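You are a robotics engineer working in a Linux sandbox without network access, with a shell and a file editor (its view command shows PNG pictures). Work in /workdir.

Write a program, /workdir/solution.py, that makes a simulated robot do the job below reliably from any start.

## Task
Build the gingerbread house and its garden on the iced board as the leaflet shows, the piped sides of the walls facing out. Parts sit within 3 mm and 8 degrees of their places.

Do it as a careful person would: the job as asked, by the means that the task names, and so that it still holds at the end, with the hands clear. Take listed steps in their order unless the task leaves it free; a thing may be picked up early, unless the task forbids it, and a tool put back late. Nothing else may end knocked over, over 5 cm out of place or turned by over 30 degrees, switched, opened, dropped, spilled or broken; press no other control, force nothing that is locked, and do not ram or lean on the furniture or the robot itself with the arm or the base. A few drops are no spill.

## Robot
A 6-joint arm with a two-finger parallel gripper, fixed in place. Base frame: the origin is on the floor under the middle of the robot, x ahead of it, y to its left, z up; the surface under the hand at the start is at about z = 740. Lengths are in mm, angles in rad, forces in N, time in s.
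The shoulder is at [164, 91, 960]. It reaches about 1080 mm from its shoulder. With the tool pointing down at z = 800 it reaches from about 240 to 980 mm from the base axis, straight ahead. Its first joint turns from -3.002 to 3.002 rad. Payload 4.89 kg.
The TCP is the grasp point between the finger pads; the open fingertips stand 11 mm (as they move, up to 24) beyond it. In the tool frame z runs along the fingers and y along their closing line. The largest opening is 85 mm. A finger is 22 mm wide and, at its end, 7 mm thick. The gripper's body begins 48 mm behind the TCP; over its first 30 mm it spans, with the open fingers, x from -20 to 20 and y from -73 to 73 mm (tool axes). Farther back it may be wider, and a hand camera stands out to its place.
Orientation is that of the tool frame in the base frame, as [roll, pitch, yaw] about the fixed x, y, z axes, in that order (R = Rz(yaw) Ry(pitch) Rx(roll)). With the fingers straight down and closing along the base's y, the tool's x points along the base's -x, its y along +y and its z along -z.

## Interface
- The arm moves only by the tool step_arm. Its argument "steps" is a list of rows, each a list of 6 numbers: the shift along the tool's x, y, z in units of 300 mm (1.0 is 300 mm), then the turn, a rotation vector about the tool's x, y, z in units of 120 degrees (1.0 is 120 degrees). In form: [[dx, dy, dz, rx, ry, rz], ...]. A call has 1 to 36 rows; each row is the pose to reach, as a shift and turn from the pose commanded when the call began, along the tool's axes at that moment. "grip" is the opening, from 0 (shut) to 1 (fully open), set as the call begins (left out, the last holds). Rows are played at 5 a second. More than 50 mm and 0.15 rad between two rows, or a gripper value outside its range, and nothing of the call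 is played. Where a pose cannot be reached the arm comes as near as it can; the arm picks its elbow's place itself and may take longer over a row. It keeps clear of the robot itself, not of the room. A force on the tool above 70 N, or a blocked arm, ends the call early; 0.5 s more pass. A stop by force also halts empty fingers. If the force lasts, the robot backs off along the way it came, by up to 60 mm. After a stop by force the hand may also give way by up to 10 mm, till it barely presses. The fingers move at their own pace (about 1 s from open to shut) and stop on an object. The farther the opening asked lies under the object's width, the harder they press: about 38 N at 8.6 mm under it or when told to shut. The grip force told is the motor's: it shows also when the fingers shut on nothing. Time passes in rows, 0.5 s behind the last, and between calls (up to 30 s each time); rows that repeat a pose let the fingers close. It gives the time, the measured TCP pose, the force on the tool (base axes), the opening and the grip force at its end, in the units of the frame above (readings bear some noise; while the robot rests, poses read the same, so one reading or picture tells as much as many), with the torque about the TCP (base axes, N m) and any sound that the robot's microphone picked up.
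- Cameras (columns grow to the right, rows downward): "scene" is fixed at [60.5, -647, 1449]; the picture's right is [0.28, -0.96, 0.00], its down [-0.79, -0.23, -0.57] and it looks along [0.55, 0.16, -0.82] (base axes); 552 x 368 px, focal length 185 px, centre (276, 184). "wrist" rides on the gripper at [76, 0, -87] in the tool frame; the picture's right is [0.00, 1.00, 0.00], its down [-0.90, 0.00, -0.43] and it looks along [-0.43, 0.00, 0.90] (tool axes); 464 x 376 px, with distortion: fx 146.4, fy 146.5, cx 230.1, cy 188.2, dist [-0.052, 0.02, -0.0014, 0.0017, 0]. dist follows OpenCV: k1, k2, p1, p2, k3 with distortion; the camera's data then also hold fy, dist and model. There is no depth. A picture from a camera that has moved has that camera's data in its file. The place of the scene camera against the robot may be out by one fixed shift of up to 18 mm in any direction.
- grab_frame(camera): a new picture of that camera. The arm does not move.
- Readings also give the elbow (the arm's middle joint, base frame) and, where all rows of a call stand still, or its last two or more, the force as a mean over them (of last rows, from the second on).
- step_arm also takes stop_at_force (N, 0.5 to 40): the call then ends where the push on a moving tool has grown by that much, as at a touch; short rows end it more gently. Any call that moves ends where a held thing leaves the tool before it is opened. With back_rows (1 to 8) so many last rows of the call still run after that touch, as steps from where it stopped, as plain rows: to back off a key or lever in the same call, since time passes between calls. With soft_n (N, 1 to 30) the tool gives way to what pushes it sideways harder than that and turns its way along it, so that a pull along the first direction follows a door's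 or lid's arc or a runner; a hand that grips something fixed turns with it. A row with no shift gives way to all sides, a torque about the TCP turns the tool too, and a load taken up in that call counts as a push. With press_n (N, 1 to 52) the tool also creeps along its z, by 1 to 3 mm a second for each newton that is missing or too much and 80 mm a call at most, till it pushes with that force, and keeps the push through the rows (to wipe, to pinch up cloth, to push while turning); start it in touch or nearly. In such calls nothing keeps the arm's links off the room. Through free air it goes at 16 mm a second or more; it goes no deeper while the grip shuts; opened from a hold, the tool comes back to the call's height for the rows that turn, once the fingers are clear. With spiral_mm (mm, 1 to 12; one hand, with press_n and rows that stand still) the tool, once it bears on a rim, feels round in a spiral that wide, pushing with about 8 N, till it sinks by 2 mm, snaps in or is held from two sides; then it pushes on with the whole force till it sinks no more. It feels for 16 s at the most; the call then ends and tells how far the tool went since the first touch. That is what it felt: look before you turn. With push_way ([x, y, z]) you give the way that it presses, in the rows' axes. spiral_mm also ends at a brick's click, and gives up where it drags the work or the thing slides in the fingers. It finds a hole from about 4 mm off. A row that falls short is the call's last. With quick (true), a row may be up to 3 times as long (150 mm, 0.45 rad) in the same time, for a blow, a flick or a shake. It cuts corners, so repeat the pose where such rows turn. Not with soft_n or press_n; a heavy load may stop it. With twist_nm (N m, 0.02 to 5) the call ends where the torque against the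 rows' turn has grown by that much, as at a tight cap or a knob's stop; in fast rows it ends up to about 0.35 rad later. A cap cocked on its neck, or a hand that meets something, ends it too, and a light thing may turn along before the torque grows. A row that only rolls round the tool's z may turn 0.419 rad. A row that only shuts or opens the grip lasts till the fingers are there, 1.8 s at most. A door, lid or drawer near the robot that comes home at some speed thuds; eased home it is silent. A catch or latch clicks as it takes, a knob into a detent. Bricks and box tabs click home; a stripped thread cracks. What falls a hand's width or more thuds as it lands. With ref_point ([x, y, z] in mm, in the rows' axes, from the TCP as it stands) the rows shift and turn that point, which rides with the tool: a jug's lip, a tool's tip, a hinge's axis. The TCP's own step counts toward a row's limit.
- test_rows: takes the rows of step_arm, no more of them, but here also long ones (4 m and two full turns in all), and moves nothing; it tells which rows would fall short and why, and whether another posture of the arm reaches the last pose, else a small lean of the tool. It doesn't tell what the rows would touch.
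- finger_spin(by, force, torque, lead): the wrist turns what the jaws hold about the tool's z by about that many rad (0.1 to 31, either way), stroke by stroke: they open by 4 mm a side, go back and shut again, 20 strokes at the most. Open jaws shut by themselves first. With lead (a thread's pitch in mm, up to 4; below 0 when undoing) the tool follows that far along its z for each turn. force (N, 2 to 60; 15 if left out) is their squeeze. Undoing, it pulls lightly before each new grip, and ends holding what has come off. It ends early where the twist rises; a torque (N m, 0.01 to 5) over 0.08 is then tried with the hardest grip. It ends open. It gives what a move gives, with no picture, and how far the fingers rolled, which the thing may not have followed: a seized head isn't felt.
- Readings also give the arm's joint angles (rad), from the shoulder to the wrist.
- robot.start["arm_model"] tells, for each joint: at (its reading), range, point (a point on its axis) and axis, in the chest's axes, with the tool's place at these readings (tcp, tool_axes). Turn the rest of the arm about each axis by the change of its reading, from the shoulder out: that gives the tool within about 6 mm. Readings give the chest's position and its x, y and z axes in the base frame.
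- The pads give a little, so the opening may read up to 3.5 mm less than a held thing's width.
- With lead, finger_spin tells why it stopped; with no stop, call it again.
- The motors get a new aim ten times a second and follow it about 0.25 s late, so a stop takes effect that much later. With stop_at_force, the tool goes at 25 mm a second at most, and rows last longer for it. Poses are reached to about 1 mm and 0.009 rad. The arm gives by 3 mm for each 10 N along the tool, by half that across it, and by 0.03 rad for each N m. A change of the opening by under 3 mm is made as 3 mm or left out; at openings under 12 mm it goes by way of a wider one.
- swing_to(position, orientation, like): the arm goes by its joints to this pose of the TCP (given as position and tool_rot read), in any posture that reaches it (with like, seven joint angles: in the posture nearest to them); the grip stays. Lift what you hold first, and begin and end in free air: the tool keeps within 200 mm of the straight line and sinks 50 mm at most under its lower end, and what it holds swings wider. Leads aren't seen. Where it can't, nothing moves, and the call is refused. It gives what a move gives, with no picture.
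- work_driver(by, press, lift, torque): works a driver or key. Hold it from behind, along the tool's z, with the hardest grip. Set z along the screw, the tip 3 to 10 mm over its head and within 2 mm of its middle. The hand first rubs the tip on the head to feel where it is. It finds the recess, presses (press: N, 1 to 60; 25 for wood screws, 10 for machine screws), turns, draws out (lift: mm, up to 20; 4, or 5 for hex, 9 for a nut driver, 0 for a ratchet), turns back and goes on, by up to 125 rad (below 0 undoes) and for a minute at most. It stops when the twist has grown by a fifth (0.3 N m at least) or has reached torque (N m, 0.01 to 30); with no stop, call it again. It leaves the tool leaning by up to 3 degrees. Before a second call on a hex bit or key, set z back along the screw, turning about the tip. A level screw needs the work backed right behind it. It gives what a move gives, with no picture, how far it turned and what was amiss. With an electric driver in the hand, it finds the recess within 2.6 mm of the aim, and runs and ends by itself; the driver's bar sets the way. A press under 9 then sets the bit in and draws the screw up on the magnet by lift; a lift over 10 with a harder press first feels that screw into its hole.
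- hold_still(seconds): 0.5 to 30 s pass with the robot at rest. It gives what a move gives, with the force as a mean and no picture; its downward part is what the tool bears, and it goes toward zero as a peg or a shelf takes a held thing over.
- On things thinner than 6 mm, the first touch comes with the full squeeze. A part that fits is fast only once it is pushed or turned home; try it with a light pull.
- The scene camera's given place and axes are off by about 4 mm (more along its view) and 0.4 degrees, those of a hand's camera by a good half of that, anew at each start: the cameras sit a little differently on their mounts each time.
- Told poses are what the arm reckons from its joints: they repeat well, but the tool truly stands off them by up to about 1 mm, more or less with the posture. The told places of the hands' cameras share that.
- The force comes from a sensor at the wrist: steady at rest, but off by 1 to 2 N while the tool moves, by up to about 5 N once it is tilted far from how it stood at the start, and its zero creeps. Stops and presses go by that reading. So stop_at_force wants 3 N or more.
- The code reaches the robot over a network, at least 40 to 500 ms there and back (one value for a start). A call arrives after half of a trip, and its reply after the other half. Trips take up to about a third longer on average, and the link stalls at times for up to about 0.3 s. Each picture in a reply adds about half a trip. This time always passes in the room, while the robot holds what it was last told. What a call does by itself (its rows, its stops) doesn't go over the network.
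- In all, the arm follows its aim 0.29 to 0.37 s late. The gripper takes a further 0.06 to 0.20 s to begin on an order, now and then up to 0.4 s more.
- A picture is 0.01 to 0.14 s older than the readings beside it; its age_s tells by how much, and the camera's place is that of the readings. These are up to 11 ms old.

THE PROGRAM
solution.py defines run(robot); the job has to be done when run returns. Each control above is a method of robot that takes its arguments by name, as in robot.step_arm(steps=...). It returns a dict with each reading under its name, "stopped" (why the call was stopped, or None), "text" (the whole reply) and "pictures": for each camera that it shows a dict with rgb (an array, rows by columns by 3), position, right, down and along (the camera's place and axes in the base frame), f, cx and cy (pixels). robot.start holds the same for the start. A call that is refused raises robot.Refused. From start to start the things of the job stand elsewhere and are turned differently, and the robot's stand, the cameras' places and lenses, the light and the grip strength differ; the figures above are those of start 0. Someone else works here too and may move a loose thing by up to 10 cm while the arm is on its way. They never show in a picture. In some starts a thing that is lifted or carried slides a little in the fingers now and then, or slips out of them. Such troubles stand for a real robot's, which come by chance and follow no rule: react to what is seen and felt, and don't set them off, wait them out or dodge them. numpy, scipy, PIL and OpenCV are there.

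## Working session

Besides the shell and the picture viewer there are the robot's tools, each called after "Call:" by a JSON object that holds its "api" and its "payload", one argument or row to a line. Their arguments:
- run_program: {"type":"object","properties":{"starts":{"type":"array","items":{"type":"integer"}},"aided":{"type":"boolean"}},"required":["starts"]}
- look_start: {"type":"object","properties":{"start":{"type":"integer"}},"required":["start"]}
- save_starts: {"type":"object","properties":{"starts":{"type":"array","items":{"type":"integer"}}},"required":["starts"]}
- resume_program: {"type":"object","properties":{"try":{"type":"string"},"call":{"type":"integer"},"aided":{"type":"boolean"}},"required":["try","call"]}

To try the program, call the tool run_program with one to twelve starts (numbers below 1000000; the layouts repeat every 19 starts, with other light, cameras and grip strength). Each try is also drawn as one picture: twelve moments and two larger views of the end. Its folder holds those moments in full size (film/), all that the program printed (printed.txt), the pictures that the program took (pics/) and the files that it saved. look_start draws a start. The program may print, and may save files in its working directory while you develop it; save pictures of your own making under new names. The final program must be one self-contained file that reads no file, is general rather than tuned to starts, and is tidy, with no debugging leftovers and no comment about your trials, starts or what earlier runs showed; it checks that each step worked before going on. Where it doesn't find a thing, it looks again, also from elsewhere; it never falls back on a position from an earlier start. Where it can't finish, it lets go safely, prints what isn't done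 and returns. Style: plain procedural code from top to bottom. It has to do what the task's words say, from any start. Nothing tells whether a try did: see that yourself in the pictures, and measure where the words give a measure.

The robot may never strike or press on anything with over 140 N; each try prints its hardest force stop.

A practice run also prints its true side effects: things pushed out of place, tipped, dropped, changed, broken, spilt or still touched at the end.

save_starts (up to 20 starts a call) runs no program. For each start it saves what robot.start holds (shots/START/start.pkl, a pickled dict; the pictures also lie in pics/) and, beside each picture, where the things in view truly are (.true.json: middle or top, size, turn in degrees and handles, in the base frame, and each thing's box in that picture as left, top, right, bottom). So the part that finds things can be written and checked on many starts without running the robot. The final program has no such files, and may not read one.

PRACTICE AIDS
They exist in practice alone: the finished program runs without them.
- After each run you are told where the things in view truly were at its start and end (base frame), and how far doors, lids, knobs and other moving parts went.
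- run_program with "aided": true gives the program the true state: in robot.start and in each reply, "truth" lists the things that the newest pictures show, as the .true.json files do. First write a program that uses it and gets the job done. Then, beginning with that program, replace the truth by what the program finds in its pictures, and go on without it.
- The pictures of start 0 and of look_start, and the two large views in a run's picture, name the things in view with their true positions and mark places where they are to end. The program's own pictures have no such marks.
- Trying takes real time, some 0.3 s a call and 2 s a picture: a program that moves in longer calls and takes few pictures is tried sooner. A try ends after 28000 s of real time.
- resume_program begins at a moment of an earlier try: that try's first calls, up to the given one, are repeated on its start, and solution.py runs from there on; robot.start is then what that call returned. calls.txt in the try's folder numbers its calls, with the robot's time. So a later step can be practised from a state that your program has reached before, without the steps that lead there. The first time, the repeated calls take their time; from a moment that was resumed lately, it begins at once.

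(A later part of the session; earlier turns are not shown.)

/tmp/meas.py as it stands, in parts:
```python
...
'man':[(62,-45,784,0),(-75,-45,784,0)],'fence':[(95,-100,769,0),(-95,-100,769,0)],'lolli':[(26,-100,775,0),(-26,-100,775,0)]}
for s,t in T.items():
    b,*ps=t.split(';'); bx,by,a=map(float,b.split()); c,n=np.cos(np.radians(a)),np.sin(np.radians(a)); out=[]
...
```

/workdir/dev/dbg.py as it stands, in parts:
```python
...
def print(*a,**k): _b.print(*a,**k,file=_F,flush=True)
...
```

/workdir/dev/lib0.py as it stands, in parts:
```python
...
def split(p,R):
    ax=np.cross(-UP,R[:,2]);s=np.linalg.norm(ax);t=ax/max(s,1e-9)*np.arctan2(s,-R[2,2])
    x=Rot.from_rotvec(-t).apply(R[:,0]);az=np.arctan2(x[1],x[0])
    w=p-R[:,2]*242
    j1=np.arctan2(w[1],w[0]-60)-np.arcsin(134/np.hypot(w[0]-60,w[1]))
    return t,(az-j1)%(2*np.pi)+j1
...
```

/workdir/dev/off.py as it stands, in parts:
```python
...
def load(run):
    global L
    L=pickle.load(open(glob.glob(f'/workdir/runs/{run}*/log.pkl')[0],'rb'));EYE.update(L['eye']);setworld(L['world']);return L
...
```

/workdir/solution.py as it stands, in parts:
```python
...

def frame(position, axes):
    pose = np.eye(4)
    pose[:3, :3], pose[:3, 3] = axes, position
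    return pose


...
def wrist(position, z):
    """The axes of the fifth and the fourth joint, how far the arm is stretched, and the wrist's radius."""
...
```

View /workdir/m.png

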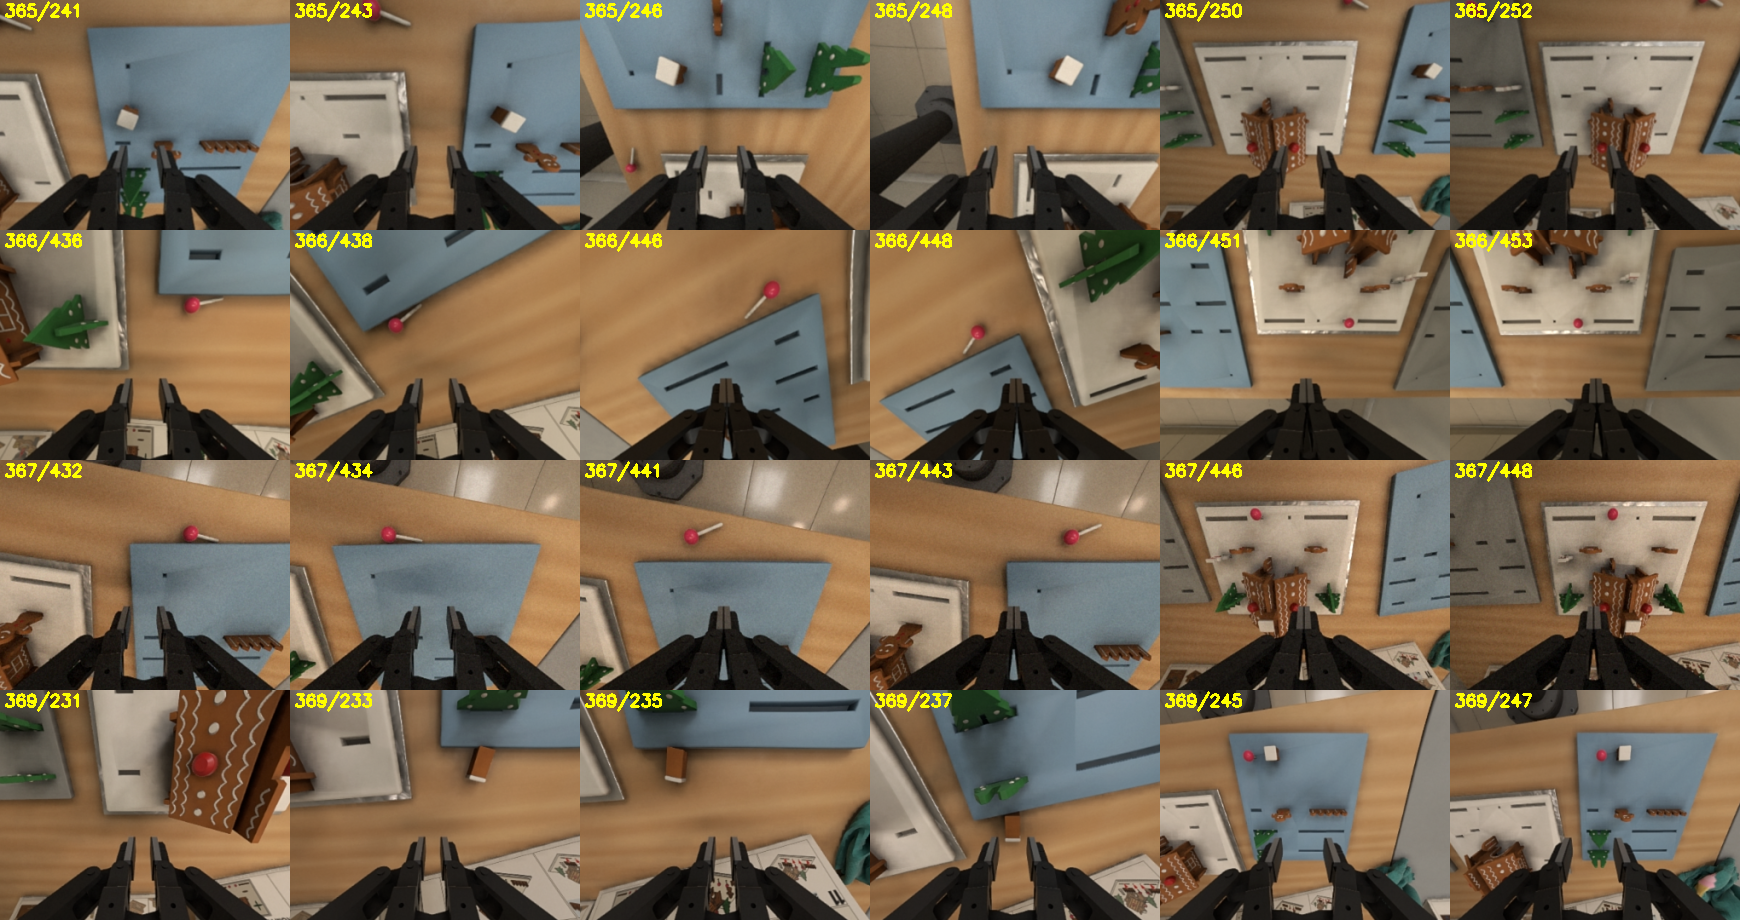

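View /workdir/m2.png

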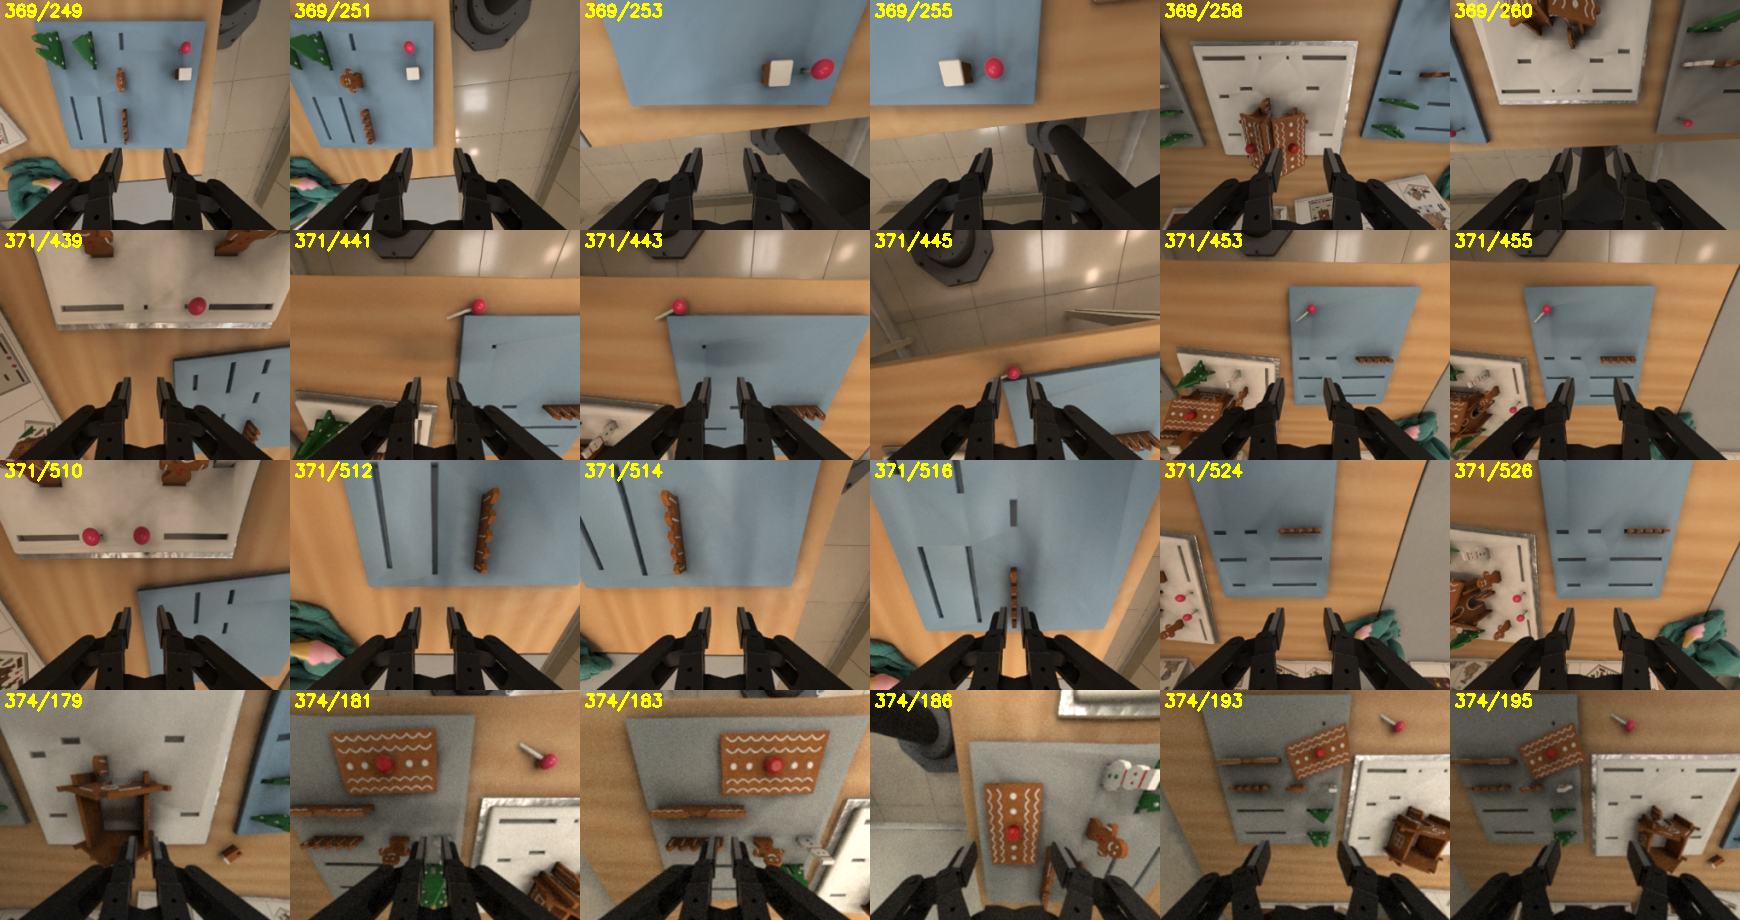

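Call:
{"api": "run_program", "payload": {
  "starts": [376,377,378,379,380,381,382]
}}

```text
start 376: the program ran to its end; ended at 1034 s after 468 calls; force stops 0; side effects: none; picture: runs/058_start376/film.png
truly, at the start (base frame, mm): iced board middle [463.0, -355.0, 750.0], turned -36.0 degrees; biscuit door middle [593.0, -169.0, 769.0], turned -137.0 degrees; ridge biscuit middle [149.0, -626.0, 762.0], turned -122.0 degrees; biscuit chimney middle [606.0, -119.0, 771.0], turned 46.0 degrees; iced snowman middle [274.0, -521.0, 775.0], turned -122.0 degrees; biscuit wall middle [744.0, -104.0, 777.0], turned -137.0 degrees; doorway gable middle [781.0, -152.0, 789.0], turned -137.0 degrees; roof biscuit middle [662.0, 75.0, 764.0], turned -49.0 degrees; forked tree half middle [682.0, -243.0, 779.0], turned -137.0 degrees; pointed tree half middle [641.0, -199.0, 784.0], turned -137.0 degrees; gingerbread man middle [641.0, -125.0, 778.0], turned -137.0 degrees; biscuit fence middle [715.0, -57.0, 763.0], turned -137.0 degrees; pink lollipop middle [794.0, -36.0, 753.0], turned 94.0 degrees; biscuit wall middle [239.0, -681.0, 777.0], turned -122.0 degrees; window gable middle [292.0, -709.0, 789.0], turned -122.0 degrees; roof biscuit middle [100.0, -595.0, 764.0], turned -122.0 degrees
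truly, at the end (base frame, mm): iced board middle [463.0, -355.0, 750.0], turned -36.0 degrees; biscuit door middle [470.0, -378.0, 775.0], turned -126.0 degrees; ridge biscuit middle [492.0, -315.0, 851.0], turned -126.0 degrees; biscuit chimney middle [493.0, -315.0, 872.0], turned -36.0 degrees; iced snowman middle [536.0, -446.0, 781.0], turned -36.0 degrees; biscuit wall middle [523.0, -338.0, 783.0], turned 54.0 degrees; doorway gable middle [469.0, -348.0, 805.0], turned -36.0 degrees; roof biscuit middle [523.0, -337.0, 836.0], turned -126.0 degrees; forked tree half middle [587.0, -372.0, 785.0], turned 144.0 degrees; pointed tree half middle [587.0, -372.0, 800.0], turned -127.0 degrees; gingerbread man middle [376.0, -348.0, 784.0], turned 144.0 degrees; biscuit fence middle [327.0, -380.0, 769.0], turned 144.0 degrees; pink lollipop middle [383.0, -421.0, 775.0], turned 59.0 degrees; biscuit wall middle [462.0, -293.0, 783.0], turned -127.0 degrees; window gable middle [517.0, -283.0, 805.0], turned 144.0 degrees; roof biscuit middle [463.0, -293.0, 836.0], turned -126.0 degrees
The house and its garden are built.

start 377: the program ran to its end; ended at 872 s after 452 calls; force stops 0; side effects: none; picture: runs/058_start377/film.png
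truly, at the start (base frame, mm): iced board middle [492.0, -355.0, 750.0], turned 141.0 degrees; biscuit door middle [628.0, -218.0, 769.0], turned -135.0 degrees; ridge biscuit middle [147.0, -613.0, 762.0], turned -128.0 degrees; biscuit chimney middle [752.0, 21.0, 750.0], turned -47.0 degrees; iced snowman middle [281.0, -522.0, 775.0], turned -128.0 degrees; biscuit wall middle [776.0, -147.0, 777.0], turned -135.0 degrees; doorway gable middle [815.0, -193.0, 789.0], turned -135.0 degrees; roof biscuit middle [660.0, -52.0, 764.0], turned 179.0 degrees; forked tree half middle [720.0, -289.0, 779.0], turned -135.0 degrees; pointed tree half middle [677.0, -246.0, 784.0], turned -135.0 degrees; gingerbread man middle [674.0, -172.0, 778.0], turned -135.0 degrees; biscuit fence middle [745.0, -101.0, 763.0], turned -135.0 degrees; pink lollipop middle [561.0, -130.0, 769.0], turned -135.0 degrees; biscuit wall middle [229.0, -678.0, 777.0], turned -128.0 degrees; window gable middle [280.0, -711.0, 789.0], turned -128.0 degrees; roof biscuit middle [87.0, -539.0, 764.0], turned -128.0 degrees
truly, at the end (base frame, mm): iced board middle [492.0, -355.0, 750.0], turned 141.0 degrees; ridge biscuit middle [460.0, -393.0, 852.0], turned -130.0 degrees; biscuit chimney middle [460.0, -392.0, 872.0], turned -39.0 degrees; iced snowman middle [425.0, -261.0, 781.0], turned -39.0 degrees; doorway gable middle [485.0, -363.0, 805.0], turned 141.0 degrees; roof biscuit middle [489.0, -417.0, 836.0], turned -129.0 degrees; forked tree half middle [539.0, -471.0, 785.0], turned 141.0 degrees; pointed tree half middle [538.0, -471.0, 800.0], turned -129.0 degrees; gingerbread man middle [472.0, -281.0, 784.0], turned 140.0 degrees; biscuit fence middle [482.0, -217.0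, 769.0], turned 141.0 degrees; pink lollipop middle [536.0, -261.0, 775.0], turned -144.0 degrees; window gable middle [434.0, -424.0, 805.0], turned -39.0 degrees; roof biscuit middle [431.0, -370.0, 836.0], turned -129.0 degrees; forked tree half middle [369.0, -331.0, 785.0], turned -39.0 degrees; pointed tree half middle [369.0, -332.0, 800.0], turned -129.0 degrees; gingerbread man middle [578.0, -368.0, 784.0], turned -40.0 degrees
The house and its garden are built.

start 378: the program ran to its end; ended at 943 s after 462 calls; force stops 0; side effects: none; picture: runs/058_start378/film.png
truly, at the start (base frame, mm): iced board middle [414.0, -490.0, 750.0], turned 134.0 degrees; biscuit door middle [596.0, -385.0, 769.0], turned -128.0 degrees; ridge biscuit middle [104.0, -737.0, 762.0], turned -137.0 degrees; biscuit chimney middle [590.0, -326.0, 771.0], turned -170.0 degrees; iced snowman middle [251.0, -667.0, 775.0], turned -137.0 degrees; biscuit wall middle [735.0, -296.0, 777.0], turned -128.0 degrees; doorway gable middle [779.0, -337.0, 789.0], turned -128.0 degrees; roof biscuit middle [645.0, -157.0, 764.0], turned -79.0 degrees; forked tree half middle [696.0, -444.0, 779.0], turned -128.0 degrees; pointed tree half middle [649.0, -407.0, 784.0], turned -128.0 degrees; gingerbread man middle [636.0, -333.0, 778.0], turned -128.0 degrees; biscuit fence middle [698.0, -255.0, 763.0], turned -128.0 degrees; pink lollipop middle [519.0, -305.0, 769.0], turned -128.0 degrees; biscuit wall middle [176.0, -814.0, 777.0], turned -137.0 degrees; window gable middle [221.0, -854.0, 789.0], turned -137.0 degrees; roof biscuit middle [96.0, -644.0, 764.0], turned -131.0 degrees
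truly, at the end (base frame, mm): iced board middle [414.0, -490.0, 750.0], turned 134.0 degrees; ridge biscuit middle [379.0, -524.0, 852.0], turned -136.0 degrees; biscuit chimney middle [378.0, -524.0, 872.0], turned 134.0 degrees; iced snowman middle [358.0, -388.0, 781.0], turned -46.0 degrees; doorway gable middle [407.0, -497.0, 805.0], turned 134.0 degrees; roof biscuit middle [403.0, -552.0, 836.0], turned -136.0 degrees; forked tree half middle [448.0, -611.0, 785.0], turned 133.0 degrees; pointed tree half middle [447.0, -610.0, 800.0], turned -136.0 degrees; gingerbread man middle [404.0, -414.0, 784.0], turned 134.0 degrees; biscuit fence middle [421.0, -352.0, 769.0], turned 133.0 degrees; pink lollipop middle [468.0, -402.0, 775.0], turned -145.0 degrees; window gable middle [350.0, -552.0, 805.0], turned -46.0 degrees; roof biscuit middle [352.0, -497.0, 836.0], turned -136.0 degrees; forked tree half middle [295.0, -452.0, 785.0], turned -46.0 degrees; pointed tree half middle [295.0, -451.0, 800.0], turned -136.0 degrees; gingerbread man middle [499.0, -513.0, 784.0], turned -47.0 degrees
The house and its garden are built.

start 379: the program ran to its end; ended at 871 s after 468 calls; force stops 0; side effects: none; picture: runs/058_start379/film.png
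truly, at the start (base frame, mm): iced board middle [532.0, -368.0, 750.0], turned -135.0 degrees; biscuit door middle [685.0, -168.0, 769.0], turned -131.0 degrees; ridge biscuit middle [214.0, -561.0, 762.0], turned -135.0 degrees; biscuit chimney middle [645.0, -157.0, 771.0], turned 96.0 degrees; iced snowman middle [359.0, -487.0, 775.0], turned -135.0 degrees; biscuit wall middle [828.0, -88.0, 777.0], turned -131.0 degrees; doorway gable middle [870.0, -131.0, 789.0], turned -131.0 degrees; roof biscuit middle [673.0, -10.0, 764.0], turned 33.0 degrees; forked tree half middle [781.0, -233.0, 779.0], turned -131.0 degrees; pointed tree half middle [736.0, -193.0, 784.0], turned -131.0 degrees; gingerbread man middle [727.0, -119.0, 778.0], turned -131.0 degrees; biscuit fence middle [793.0, -44.0, 763.0], turned -131.0 degrees; pink lollipop middle [558.0, -80.0, 754.0], turned 179.0 degrees; biscuit wall middle [288.0, -635.0, 777.0], turned -135.0 degrees; window gable middle [334.0, -674.0, 789.0], turned -135.0 degrees; roof biscuit middle [114.0, -541.0, 764.0], turned -102.0 degrees
truly, at the end (base frame, mm): iced board middle [532.0, -368.0, 750.0], turned -135.0 degrees; ridge biscuit middle [569.0, -404.0, 851.0], turned -45.0 degrees; biscuit chimney middle [569.0, -403.0, 872.0], turned 45.0 degrees; iced snowman middle [433.0, -427.0, 781.0], turned -135.0 degrees; doorway gable middle [540.0, -374.0, 805.0], turned -135.0 degrees; roof biscuit middle [542.0, -429.0, 836.0], turned -45.0 degrees; forked tree half middle [653.0, -332.0, 785.0], turned -135.0 degrees; pointed tree half middle [653.0, -331.0, 800.0], turned 135.0 degrees; gingerbread man middle [554.0, -283.0, 784.0], turned -135.0 degrees; biscuit fence middle [528.0, -230.0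, 769.0], turned -135.0 degrees; pink lollipop middle [480.0, -279.0, 775.0], turned 67.0 degrees; window gable middle [597.0, -431.0, 805.0], turned 45.0 degrees; roof biscuit middle [596.0, -377.0, 836.0], turned -45.0 degrees; forked tree half middle [497.0, -488.0, 785.0], turned -135.0 degrees; pointed tree half middle [499.0, -489.0, 800.0], turned -45.0 degrees; gingerbread man middle [457.0, -380.0, 784.0], turned -135.0 degrees
The house and its garden are built.

start 380: the program ran to its end; ended at 855 s after 457 calls; force stops 0; side effects: none; picture: runs/058_start380/film.png
truly, at the start (base frame, mm): iced board middle [433.0, -540.0, 750.0], turned -135.0 degrees; biscuit door middle [557.0, -359.0, 769.0], turned -135.0 degrees; ridge biscuit middle [94.0, -732.0, 762.0], turned -135.0 degrees; biscuit chimney middle [513.0, -218.0, 771.0], turned -63.0 degrees; iced snowman middle [239.0, -656.0, 775.0], turned -135.0 degrees; biscuit wall middle [706.0, -288.0, 777.0], turned -135.0 degrees; doorway gable middle [745.0, -334.0, 789.0], turned -135.0 degrees; roof biscuit middle [620.0, -136.0, 764.0], turned -4.0 degrees; forked tree half middle [649.0, -430.0, 779.0], turned -135.0 degrees; pointed tree half middle [607.0, -387.0, 784.0], turned -135.0 degrees; gingerbread man middle [603.0, -313.0, 778.0], turned -135.0 degrees; biscuit fence middle [674.0, -243.0, 763.0], turned -135.0 degrees; pink lollipop middle [445.0, -310.0, 746.0], turned -118.0 degrees; biscuit wall middle [169.0, -805.0, 777.0], turned -135.0 degrees; window gable middle [215.0, -844.0, 789.0], turned -135.0 degrees; roof biscuit middle [49.0, -653.0, 764.0], turned 24.0 degrees
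truly, at the end (base frame, mm): iced board middle [433.0, -539.0, 750.0], turned -135.0 degrees; biscuit door middle [410.0, -543.0, 775.0], turned 135.0 degrees; ridge biscuit middle [469.0, -574.0, 852.0], turned -45.0 degrees; biscuit chimney middle [469.0, -573.0, 872.0], turned -135.0 degrees; iced snowman middle [332.0, -597.0, 781.0], turned -135.0 degrees; biscuit wall middle [496.0, -548.0, 783.0], turned 135.0 degrees; doorway gable middle [440.0, -545.0, 805.0], turned -135.0 degrees; roof biscuit middle [496.0, -548.0, 836.0], turned -45.0 degrees; forked tree half middle [553.0, -503.0, 785.0], turned -135.0 degrees; pointed tree half middle [553.0, -503.0, 800.0], turned 135.0 degrees; gingerbread man middle [454.0, -454.0, 784.0], turned -135.0 degrees; biscuit fence middle [429.0, -401.0, 769.0], turned -135.0 degrees; pink lollipop middle [344.0, -487.0, 775.0], turned 161.0 degrees; biscuit wall middle [442.0, -601.0, 783.0], turned -45.0 degrees; window gable middle [497.0, -602.0, 805.0], turned 45.0 degrees; roof biscuit middle [442.0, -601.0, 836.0], turned -45.0 degrees
The house and its garden are built.

start 381: the program ran to its end; ended at 959 s after 498 calls; force stops 0; side effects: none; picture: runs/058_start381/film.png
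truly, at the start (base frame, mm): iced board middle [469.0, -504.0, 750.0], turned -135.0 degrees; biscuit door middle [597.0, -323.0, 769.0], turned -139.0 degrees; ridge biscuit middle [117.0, -701.0, 762.0], turned -139.0 degrees; biscuit chimney middle [527.0, -285.0, 771.0], turned -87.0 degrees; iced snowman middle [266.0, -636.0, 775.0], turned -139.0 degrees; biscuit wall middle [750.0, -263.0, 777.0], turned -139.0 degrees; doorway gable middle [786.0, -311.0, 789.0], turned -139.0 degrees; roof biscuit middle [680.0, -130.0, 764.0], turned 160.0 degrees; forked tree half middle [684.0, -400.0, 779.0], turned -139.0 degrees; pointed tree half middle [645.0, -355.0, 784.0], turned -139.0 degrees; gingerbread man middle [646.0, -281.0, 778.0], turned -139.0 degrees; biscuit fence middle [721.0, -215.0, 763.0], turned -139.0 degrees; pink lollipop middle [471.0, -234.0, 746.0], turned 170.0 degrees; biscuit wall middle [186.0, -780.0, 777.0], turned -139.0 degrees; window gable middle [229.0, -822.0, 789.0], turned -139.0 degrees; roof biscuit middle [64.0, -650.0, 764.0], turned -161.0 degrees
truly, at the end (base frame, mm): iced board middle [469.0, -504.0, 750.0], turned -135.0 degrees; biscuit door middle [445.0, -507.0, 775.0], turned 135.0 degrees; ridge biscuit middle [505.0, -538.0, 852.0], turned -46.0 degrees; biscuit chimney middle [505.0, -537.0, 872.0], turned -135.0 degrees; iced snowman middle [368.0, -561.0, 781.0], turned -135.0 degrees; biscuit wall middle [531.0, -512.0, 783.0], turned 135.0 degrees; doorway gable middle [476.0, -510.0, 805.0], turned -135.0 degrees; roof biscuit middle [532.0, -512.0, 836.0], turned 135.0 degrees; forked tree half middle [588.0, -468.0, 785.0], turned -135.0 degrees; pointed tree half middle [589.0, -467.0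, 800.0], turned 135.0 degrees; gingerbread man middle [490.0, -419.0, 784.0], turned -135.0 degrees; biscuit fence middle [465.0, -366.0, 769.0], turned -135.0 degrees; pink lollipop middle [417.0, -415.0, 775.0], turned 48.0 degrees; biscuit wall middle [477.0, -566.0, 783.0], turned -45.0 degrees; window gable middle [533.0, -567.0, 805.0], turned 45.0 degrees; roof biscuit middle [477.0, -564.0, 836.0], turned 135.0 degrees
The house and its garden are built.

start 382: the program ran to its end; ended at 926 s after 461 calls; force stops 0; side effects: none; picture: runs/058_start382/film.png
truly, at the start (base frame, mm): iced board middle [474.0, -582.0, 750.0], turned -136.0 degrees; biscuit door middle [636.0, -392.0, 769.0], turned -137.0 degrees; ridge biscuit middle [133.0, -789.0, 762.0], turned -132.0 degrees; biscuit chimney middle [591.0, -367.0, 771.0], turned 118.0 degrees; iced snowman middle [274.0, -708.0, 775.0], turned -132.0 degrees; biscuit wall middle [787.0, -326.0, 777.0], turned -137.0 degrees; doorway gable middle [824.0, -374.0, 789.0], turned -137.0 degrees; roof biscuit middle [665.0, -267.0, 764.0], turned -109.0 degrees; forked tree half middle [726.0, -466.0, 779.0], turned -137.0 degrees; pointed tree half middle [685.0, -422.0, 784.0], turned -137.0 degrees; gingerbread man middle [684.0, -347.0, 778.0], turned -137.0 degrees; biscuit fence middle [757.0, -279.0, 763.0], turned -137.0 degrees; pink lollipop middle [776.0, -81.0, 746.0], turned -121.0 degrees; biscuit wall middle [211.0, -860.0, 777.0], turned -132.0 degrees; window gable middle [259.0, -896.0, 789.0], turned -132.0 degrees; roof biscuit middle [90.0, -751.0, 764.0], turned -132.0 degrees
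truly, at the end (base frame, mm): iced board middle [474.0, -582.0, 750.0], turned -136.0 degrees; biscuit door middle [451.0, -585.0, 775.0], turned 134.0 degrees; ridge biscuit middle [509.0, -618.0, 851.0], turned -46.0 degrees; biscuit chimney middle [509.0, -618.0, 872.0], turned 43.0 degrees; iced snowman middle [373.0, -638.0, 781.0], turned -136.0 degrees; biscuit wall middle [537.0, -592.0, 783.0], turned 133.0 degrees; doorway gable middle [481.0, -589.0, 805.0], turned -137.0 degrees; roof biscuit middle [482.0, -644.0, 836.0], turned 133.0 degrees; forked tree half middle [596.0, -549.0, 785.0], turned -136.0 degrees; pointed tree half middle [595.0, -550.0, 800.0], turned 134.0 degrees; gingerbread man middle [497.0, -498.0, 784.0], turned -137.0 degrees; biscuit fence middle [474.0, -444.0, 769.0], turned -136.0 degrees; pink lollipop middle [424.0, -492.0, 775.0], turned 86.0 degrees; biscuit wall middle [481.0, -644.0, 783.0], turned -47.0 degrees; window gable middle [537.0, -647.0, 805.0], turned 43.0 degrees; roof biscuit middle [536.0, -592.0, 836.0], turned -47.0 degrees
The house and its garden are built.
```

```bash
cd /workdir; cmp solution.py runs/058_start382/solution.py && echo "solution.py is the file that ran"; cat > /tmp/m2.py <<'E'
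import glob,json,os,cv2
from scipy.optimize import least_squares
exec(open('/tmp/meas.py').read().split('for s,t in T')[0])
T={
376:"463 -355 -36;door 470 -378 775 -126;ridge 492 -315 851 -126;chim 493 -315 872 -36;snow 536 -446 781 -36;wall 523 -338 783 54;dg 469 -348 805 -36;roof 523 -337 836 -126;fork 587 -372 785 144;point 587 -372 800 -127;man 376 -348 784 144;fence 327 -380 769 144;lolli 383 -421 775 0;wall 462 -293 783 -127;wg 517 -283 805 144;roof 463 -293 836 -126",
377:"492 -355 141;ridge 460 -393 852 -130;chim 460 -392 872 -39;snow 425 -261 781 -39;dg 485 -363 805 141;roof 489 -417 836 -129;fork 539 -471 785 141;point 538 -471 800 -129;man 472 -281 784 140;fence 482 -217 769 141;lolli 536 -261 775 0;wg 434 -424 805 -39;roof 431 -370 836 -129;fork 369 -331 785 -39;point 369 -332 800 -129;man 578 -368 784 -40",
378:"414 -490 134;ridge 379 -524 852 -136;chim 378 -524 872 134;snow 358 -388 781 -46;dg 407 -497 805 134;roof 403 -552 836 -136;fork 448 -611 785 133;point 447 -610 800 -136;man 404 -414 784 134;fence 421 -352 769 133;lolli 468 -402 775 0;wg 350 -552 805 -46;roof 352 -497 836 -136;fork 295 -452 785 -46;point 295 -451 800 -136;man 499 -513 784 -47",
379:"532 -368 -135;ridge 569 -404 851 -45;chim 569 -403 872 45;snow 433 -427 781 -135;dg 540 -374 805 -135;roof 542 -429 836 -45;fork 653 -332 785 -135;point 653 -331 800 135;man 554 -283 784 -135;fence 528 -230 769 -135;lolli 480 -279 775 0;wg 597 -431 805 45;roof 596 -377 836 -45;fork 497 -488 785 -135;point 499 -489 800 -45;man 457 -380 784 -135",
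380:"433 -539 -135;door 410 -543 775 135;ridge 469 -574 852 -45;chim 469 -573 872 -135;snow 332 -597 781 -135;wall 496 -548 783 135;dg 440 -545 805 -135;roof 496 -548 836 -45;fork 553 -503 785 -135;point 553 -503 800 135;man 454 -454 784 -135;fence 429 -401 769 -135;lolli 344 -487 775 0;wall 442 -601 783 -45;wg 497 -602 805 45;roof 442 -601 836 -45",
381:"469 -504 -135;door 445 -507 775 135;ridge 505 -538 852 -46;chim 505 -537 872 -135;snow 368 -561 781 -135;wall 531 -512 783 135;dg 476 -510 805 -135;roof 532 -512 836 135;fork 588 -468 785 -135;point 589 -467 800 135;man 490 -419 784 -135;fence 465 -366 769 -135;lolli 417 -415 775 0;wall 477 -566 783 -45;wg 533 -567 805 45;roof 477 -564 836 135",
382:"474 -582 -136;door 451 -585 775 134;ridge 509 -618 851 -46;chim 509 -618 872 43;snow 373 -638 781 -136;wall 537 -592 783 133;dg 481 -589 805 -137;roof 482 -644 836 133;fork 596 -549 785 -136;point 595 -550 800 134;man 497 -498 784 -137;fence 474 -444 769 -136;lolli 424 -492 775 0;wall 481 -644 783 -47;wg 537 -647 805 43;roof 536 -592 836 -47"}
exec('for s,t in T'+open('/tmp/meas.py').read().split('for s,t in T')[1])
def tile(f,s):
    im=cv2.imread(f)[:290,30:434]; im=np.clip(im*(150/np.percentile(im,85)),0,255).astype(np.uint8)
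    cv2.putText(im,f'{s}/{os.path.basename(f)[:3]}',(4,16),0,.55,(0,255,255),2); return im
ims=[];rows=[]
for s in T:
    fs=sorted(glob.glob(f'runs/058_start{s}/pics/*wrist.png')); ims.append(tile(fs[-3],s))
    hi=[k for k,f in enumerate(fs) if k>=10 and abs(json.load(open(f[:-3]+'json'))['position'][2]-1030)<5]
    print(s,'high looks',[os.path.basename(fs[k])[:3] for k in hi])
    for k in hi:
        if k+1 in hi and k-1 not in hi and k<len(fs)-6: rows.append(np.hstack([cv2.resize(tile(f,s),(290,208),interpolation=cv2.INTER_AREA) for f in fs[k-4:k+2]]))
ims.append(0*ims[0]); cv2.imwrite('m.png',np.vstack([np.hstack(ims[:4]),np.hstack(ims[4:])]))
cv2.imwrite('m2.png',np.vstack(rows) if rows else ims[-1])
E
python3 /tmp/m2.py
```

```text
solution.py is the file that ran
376 15 parts; worst mm (1.4, 'wg') worst turn 1.0
377 15 parts; worst mm (1.9, 'chim') worst turn 1.0
378 15 parts; worst mm (1.7, 'point') worst turn 1.0
379 15 parts; worst mm (2.8, 'roof') worst turn 0.0
380 15 parts; worst mm (1.9, 'roof') worst turn 0.0
381 15 parts; worst mm (2.4, 'chim') worst turn 1.0
382 15 parts; worst mm (1.3, 'point') worst turn 1.0
376 high looks ['242', '304', '324', '509', '511', '513', '515']
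377 high looks ['311', '332', '493', '495', '497', '499']
378 high looks ['248', '313', '334', '503', '505', '507', '509']
379 high looks ['249', '313', '334', '508', '510', '512', '514']
380 high looks ['249', '313', '334', '491', '493', '495', '497']
381 high looks ['247', '310', '332', '539', '541', '543', '545']
382 high looks ['248', '309', '329', '500', '502', '504', '506']
```

View /workdir/m.png

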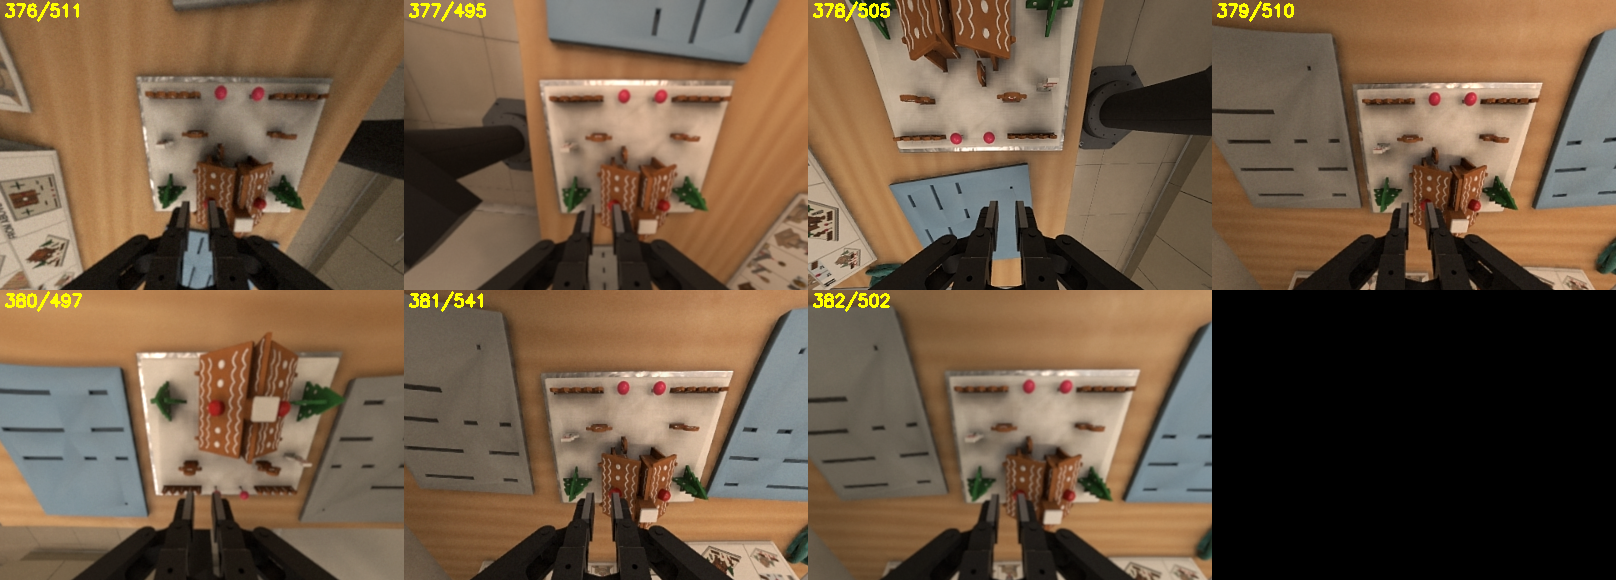

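View /workdir/m2.png

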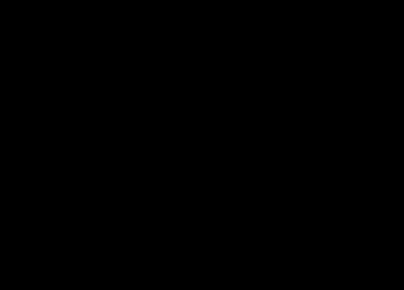

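View /workdir/runs/058_start380/pics/493_wrist.png

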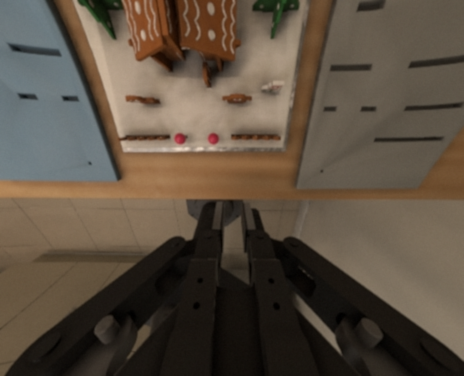

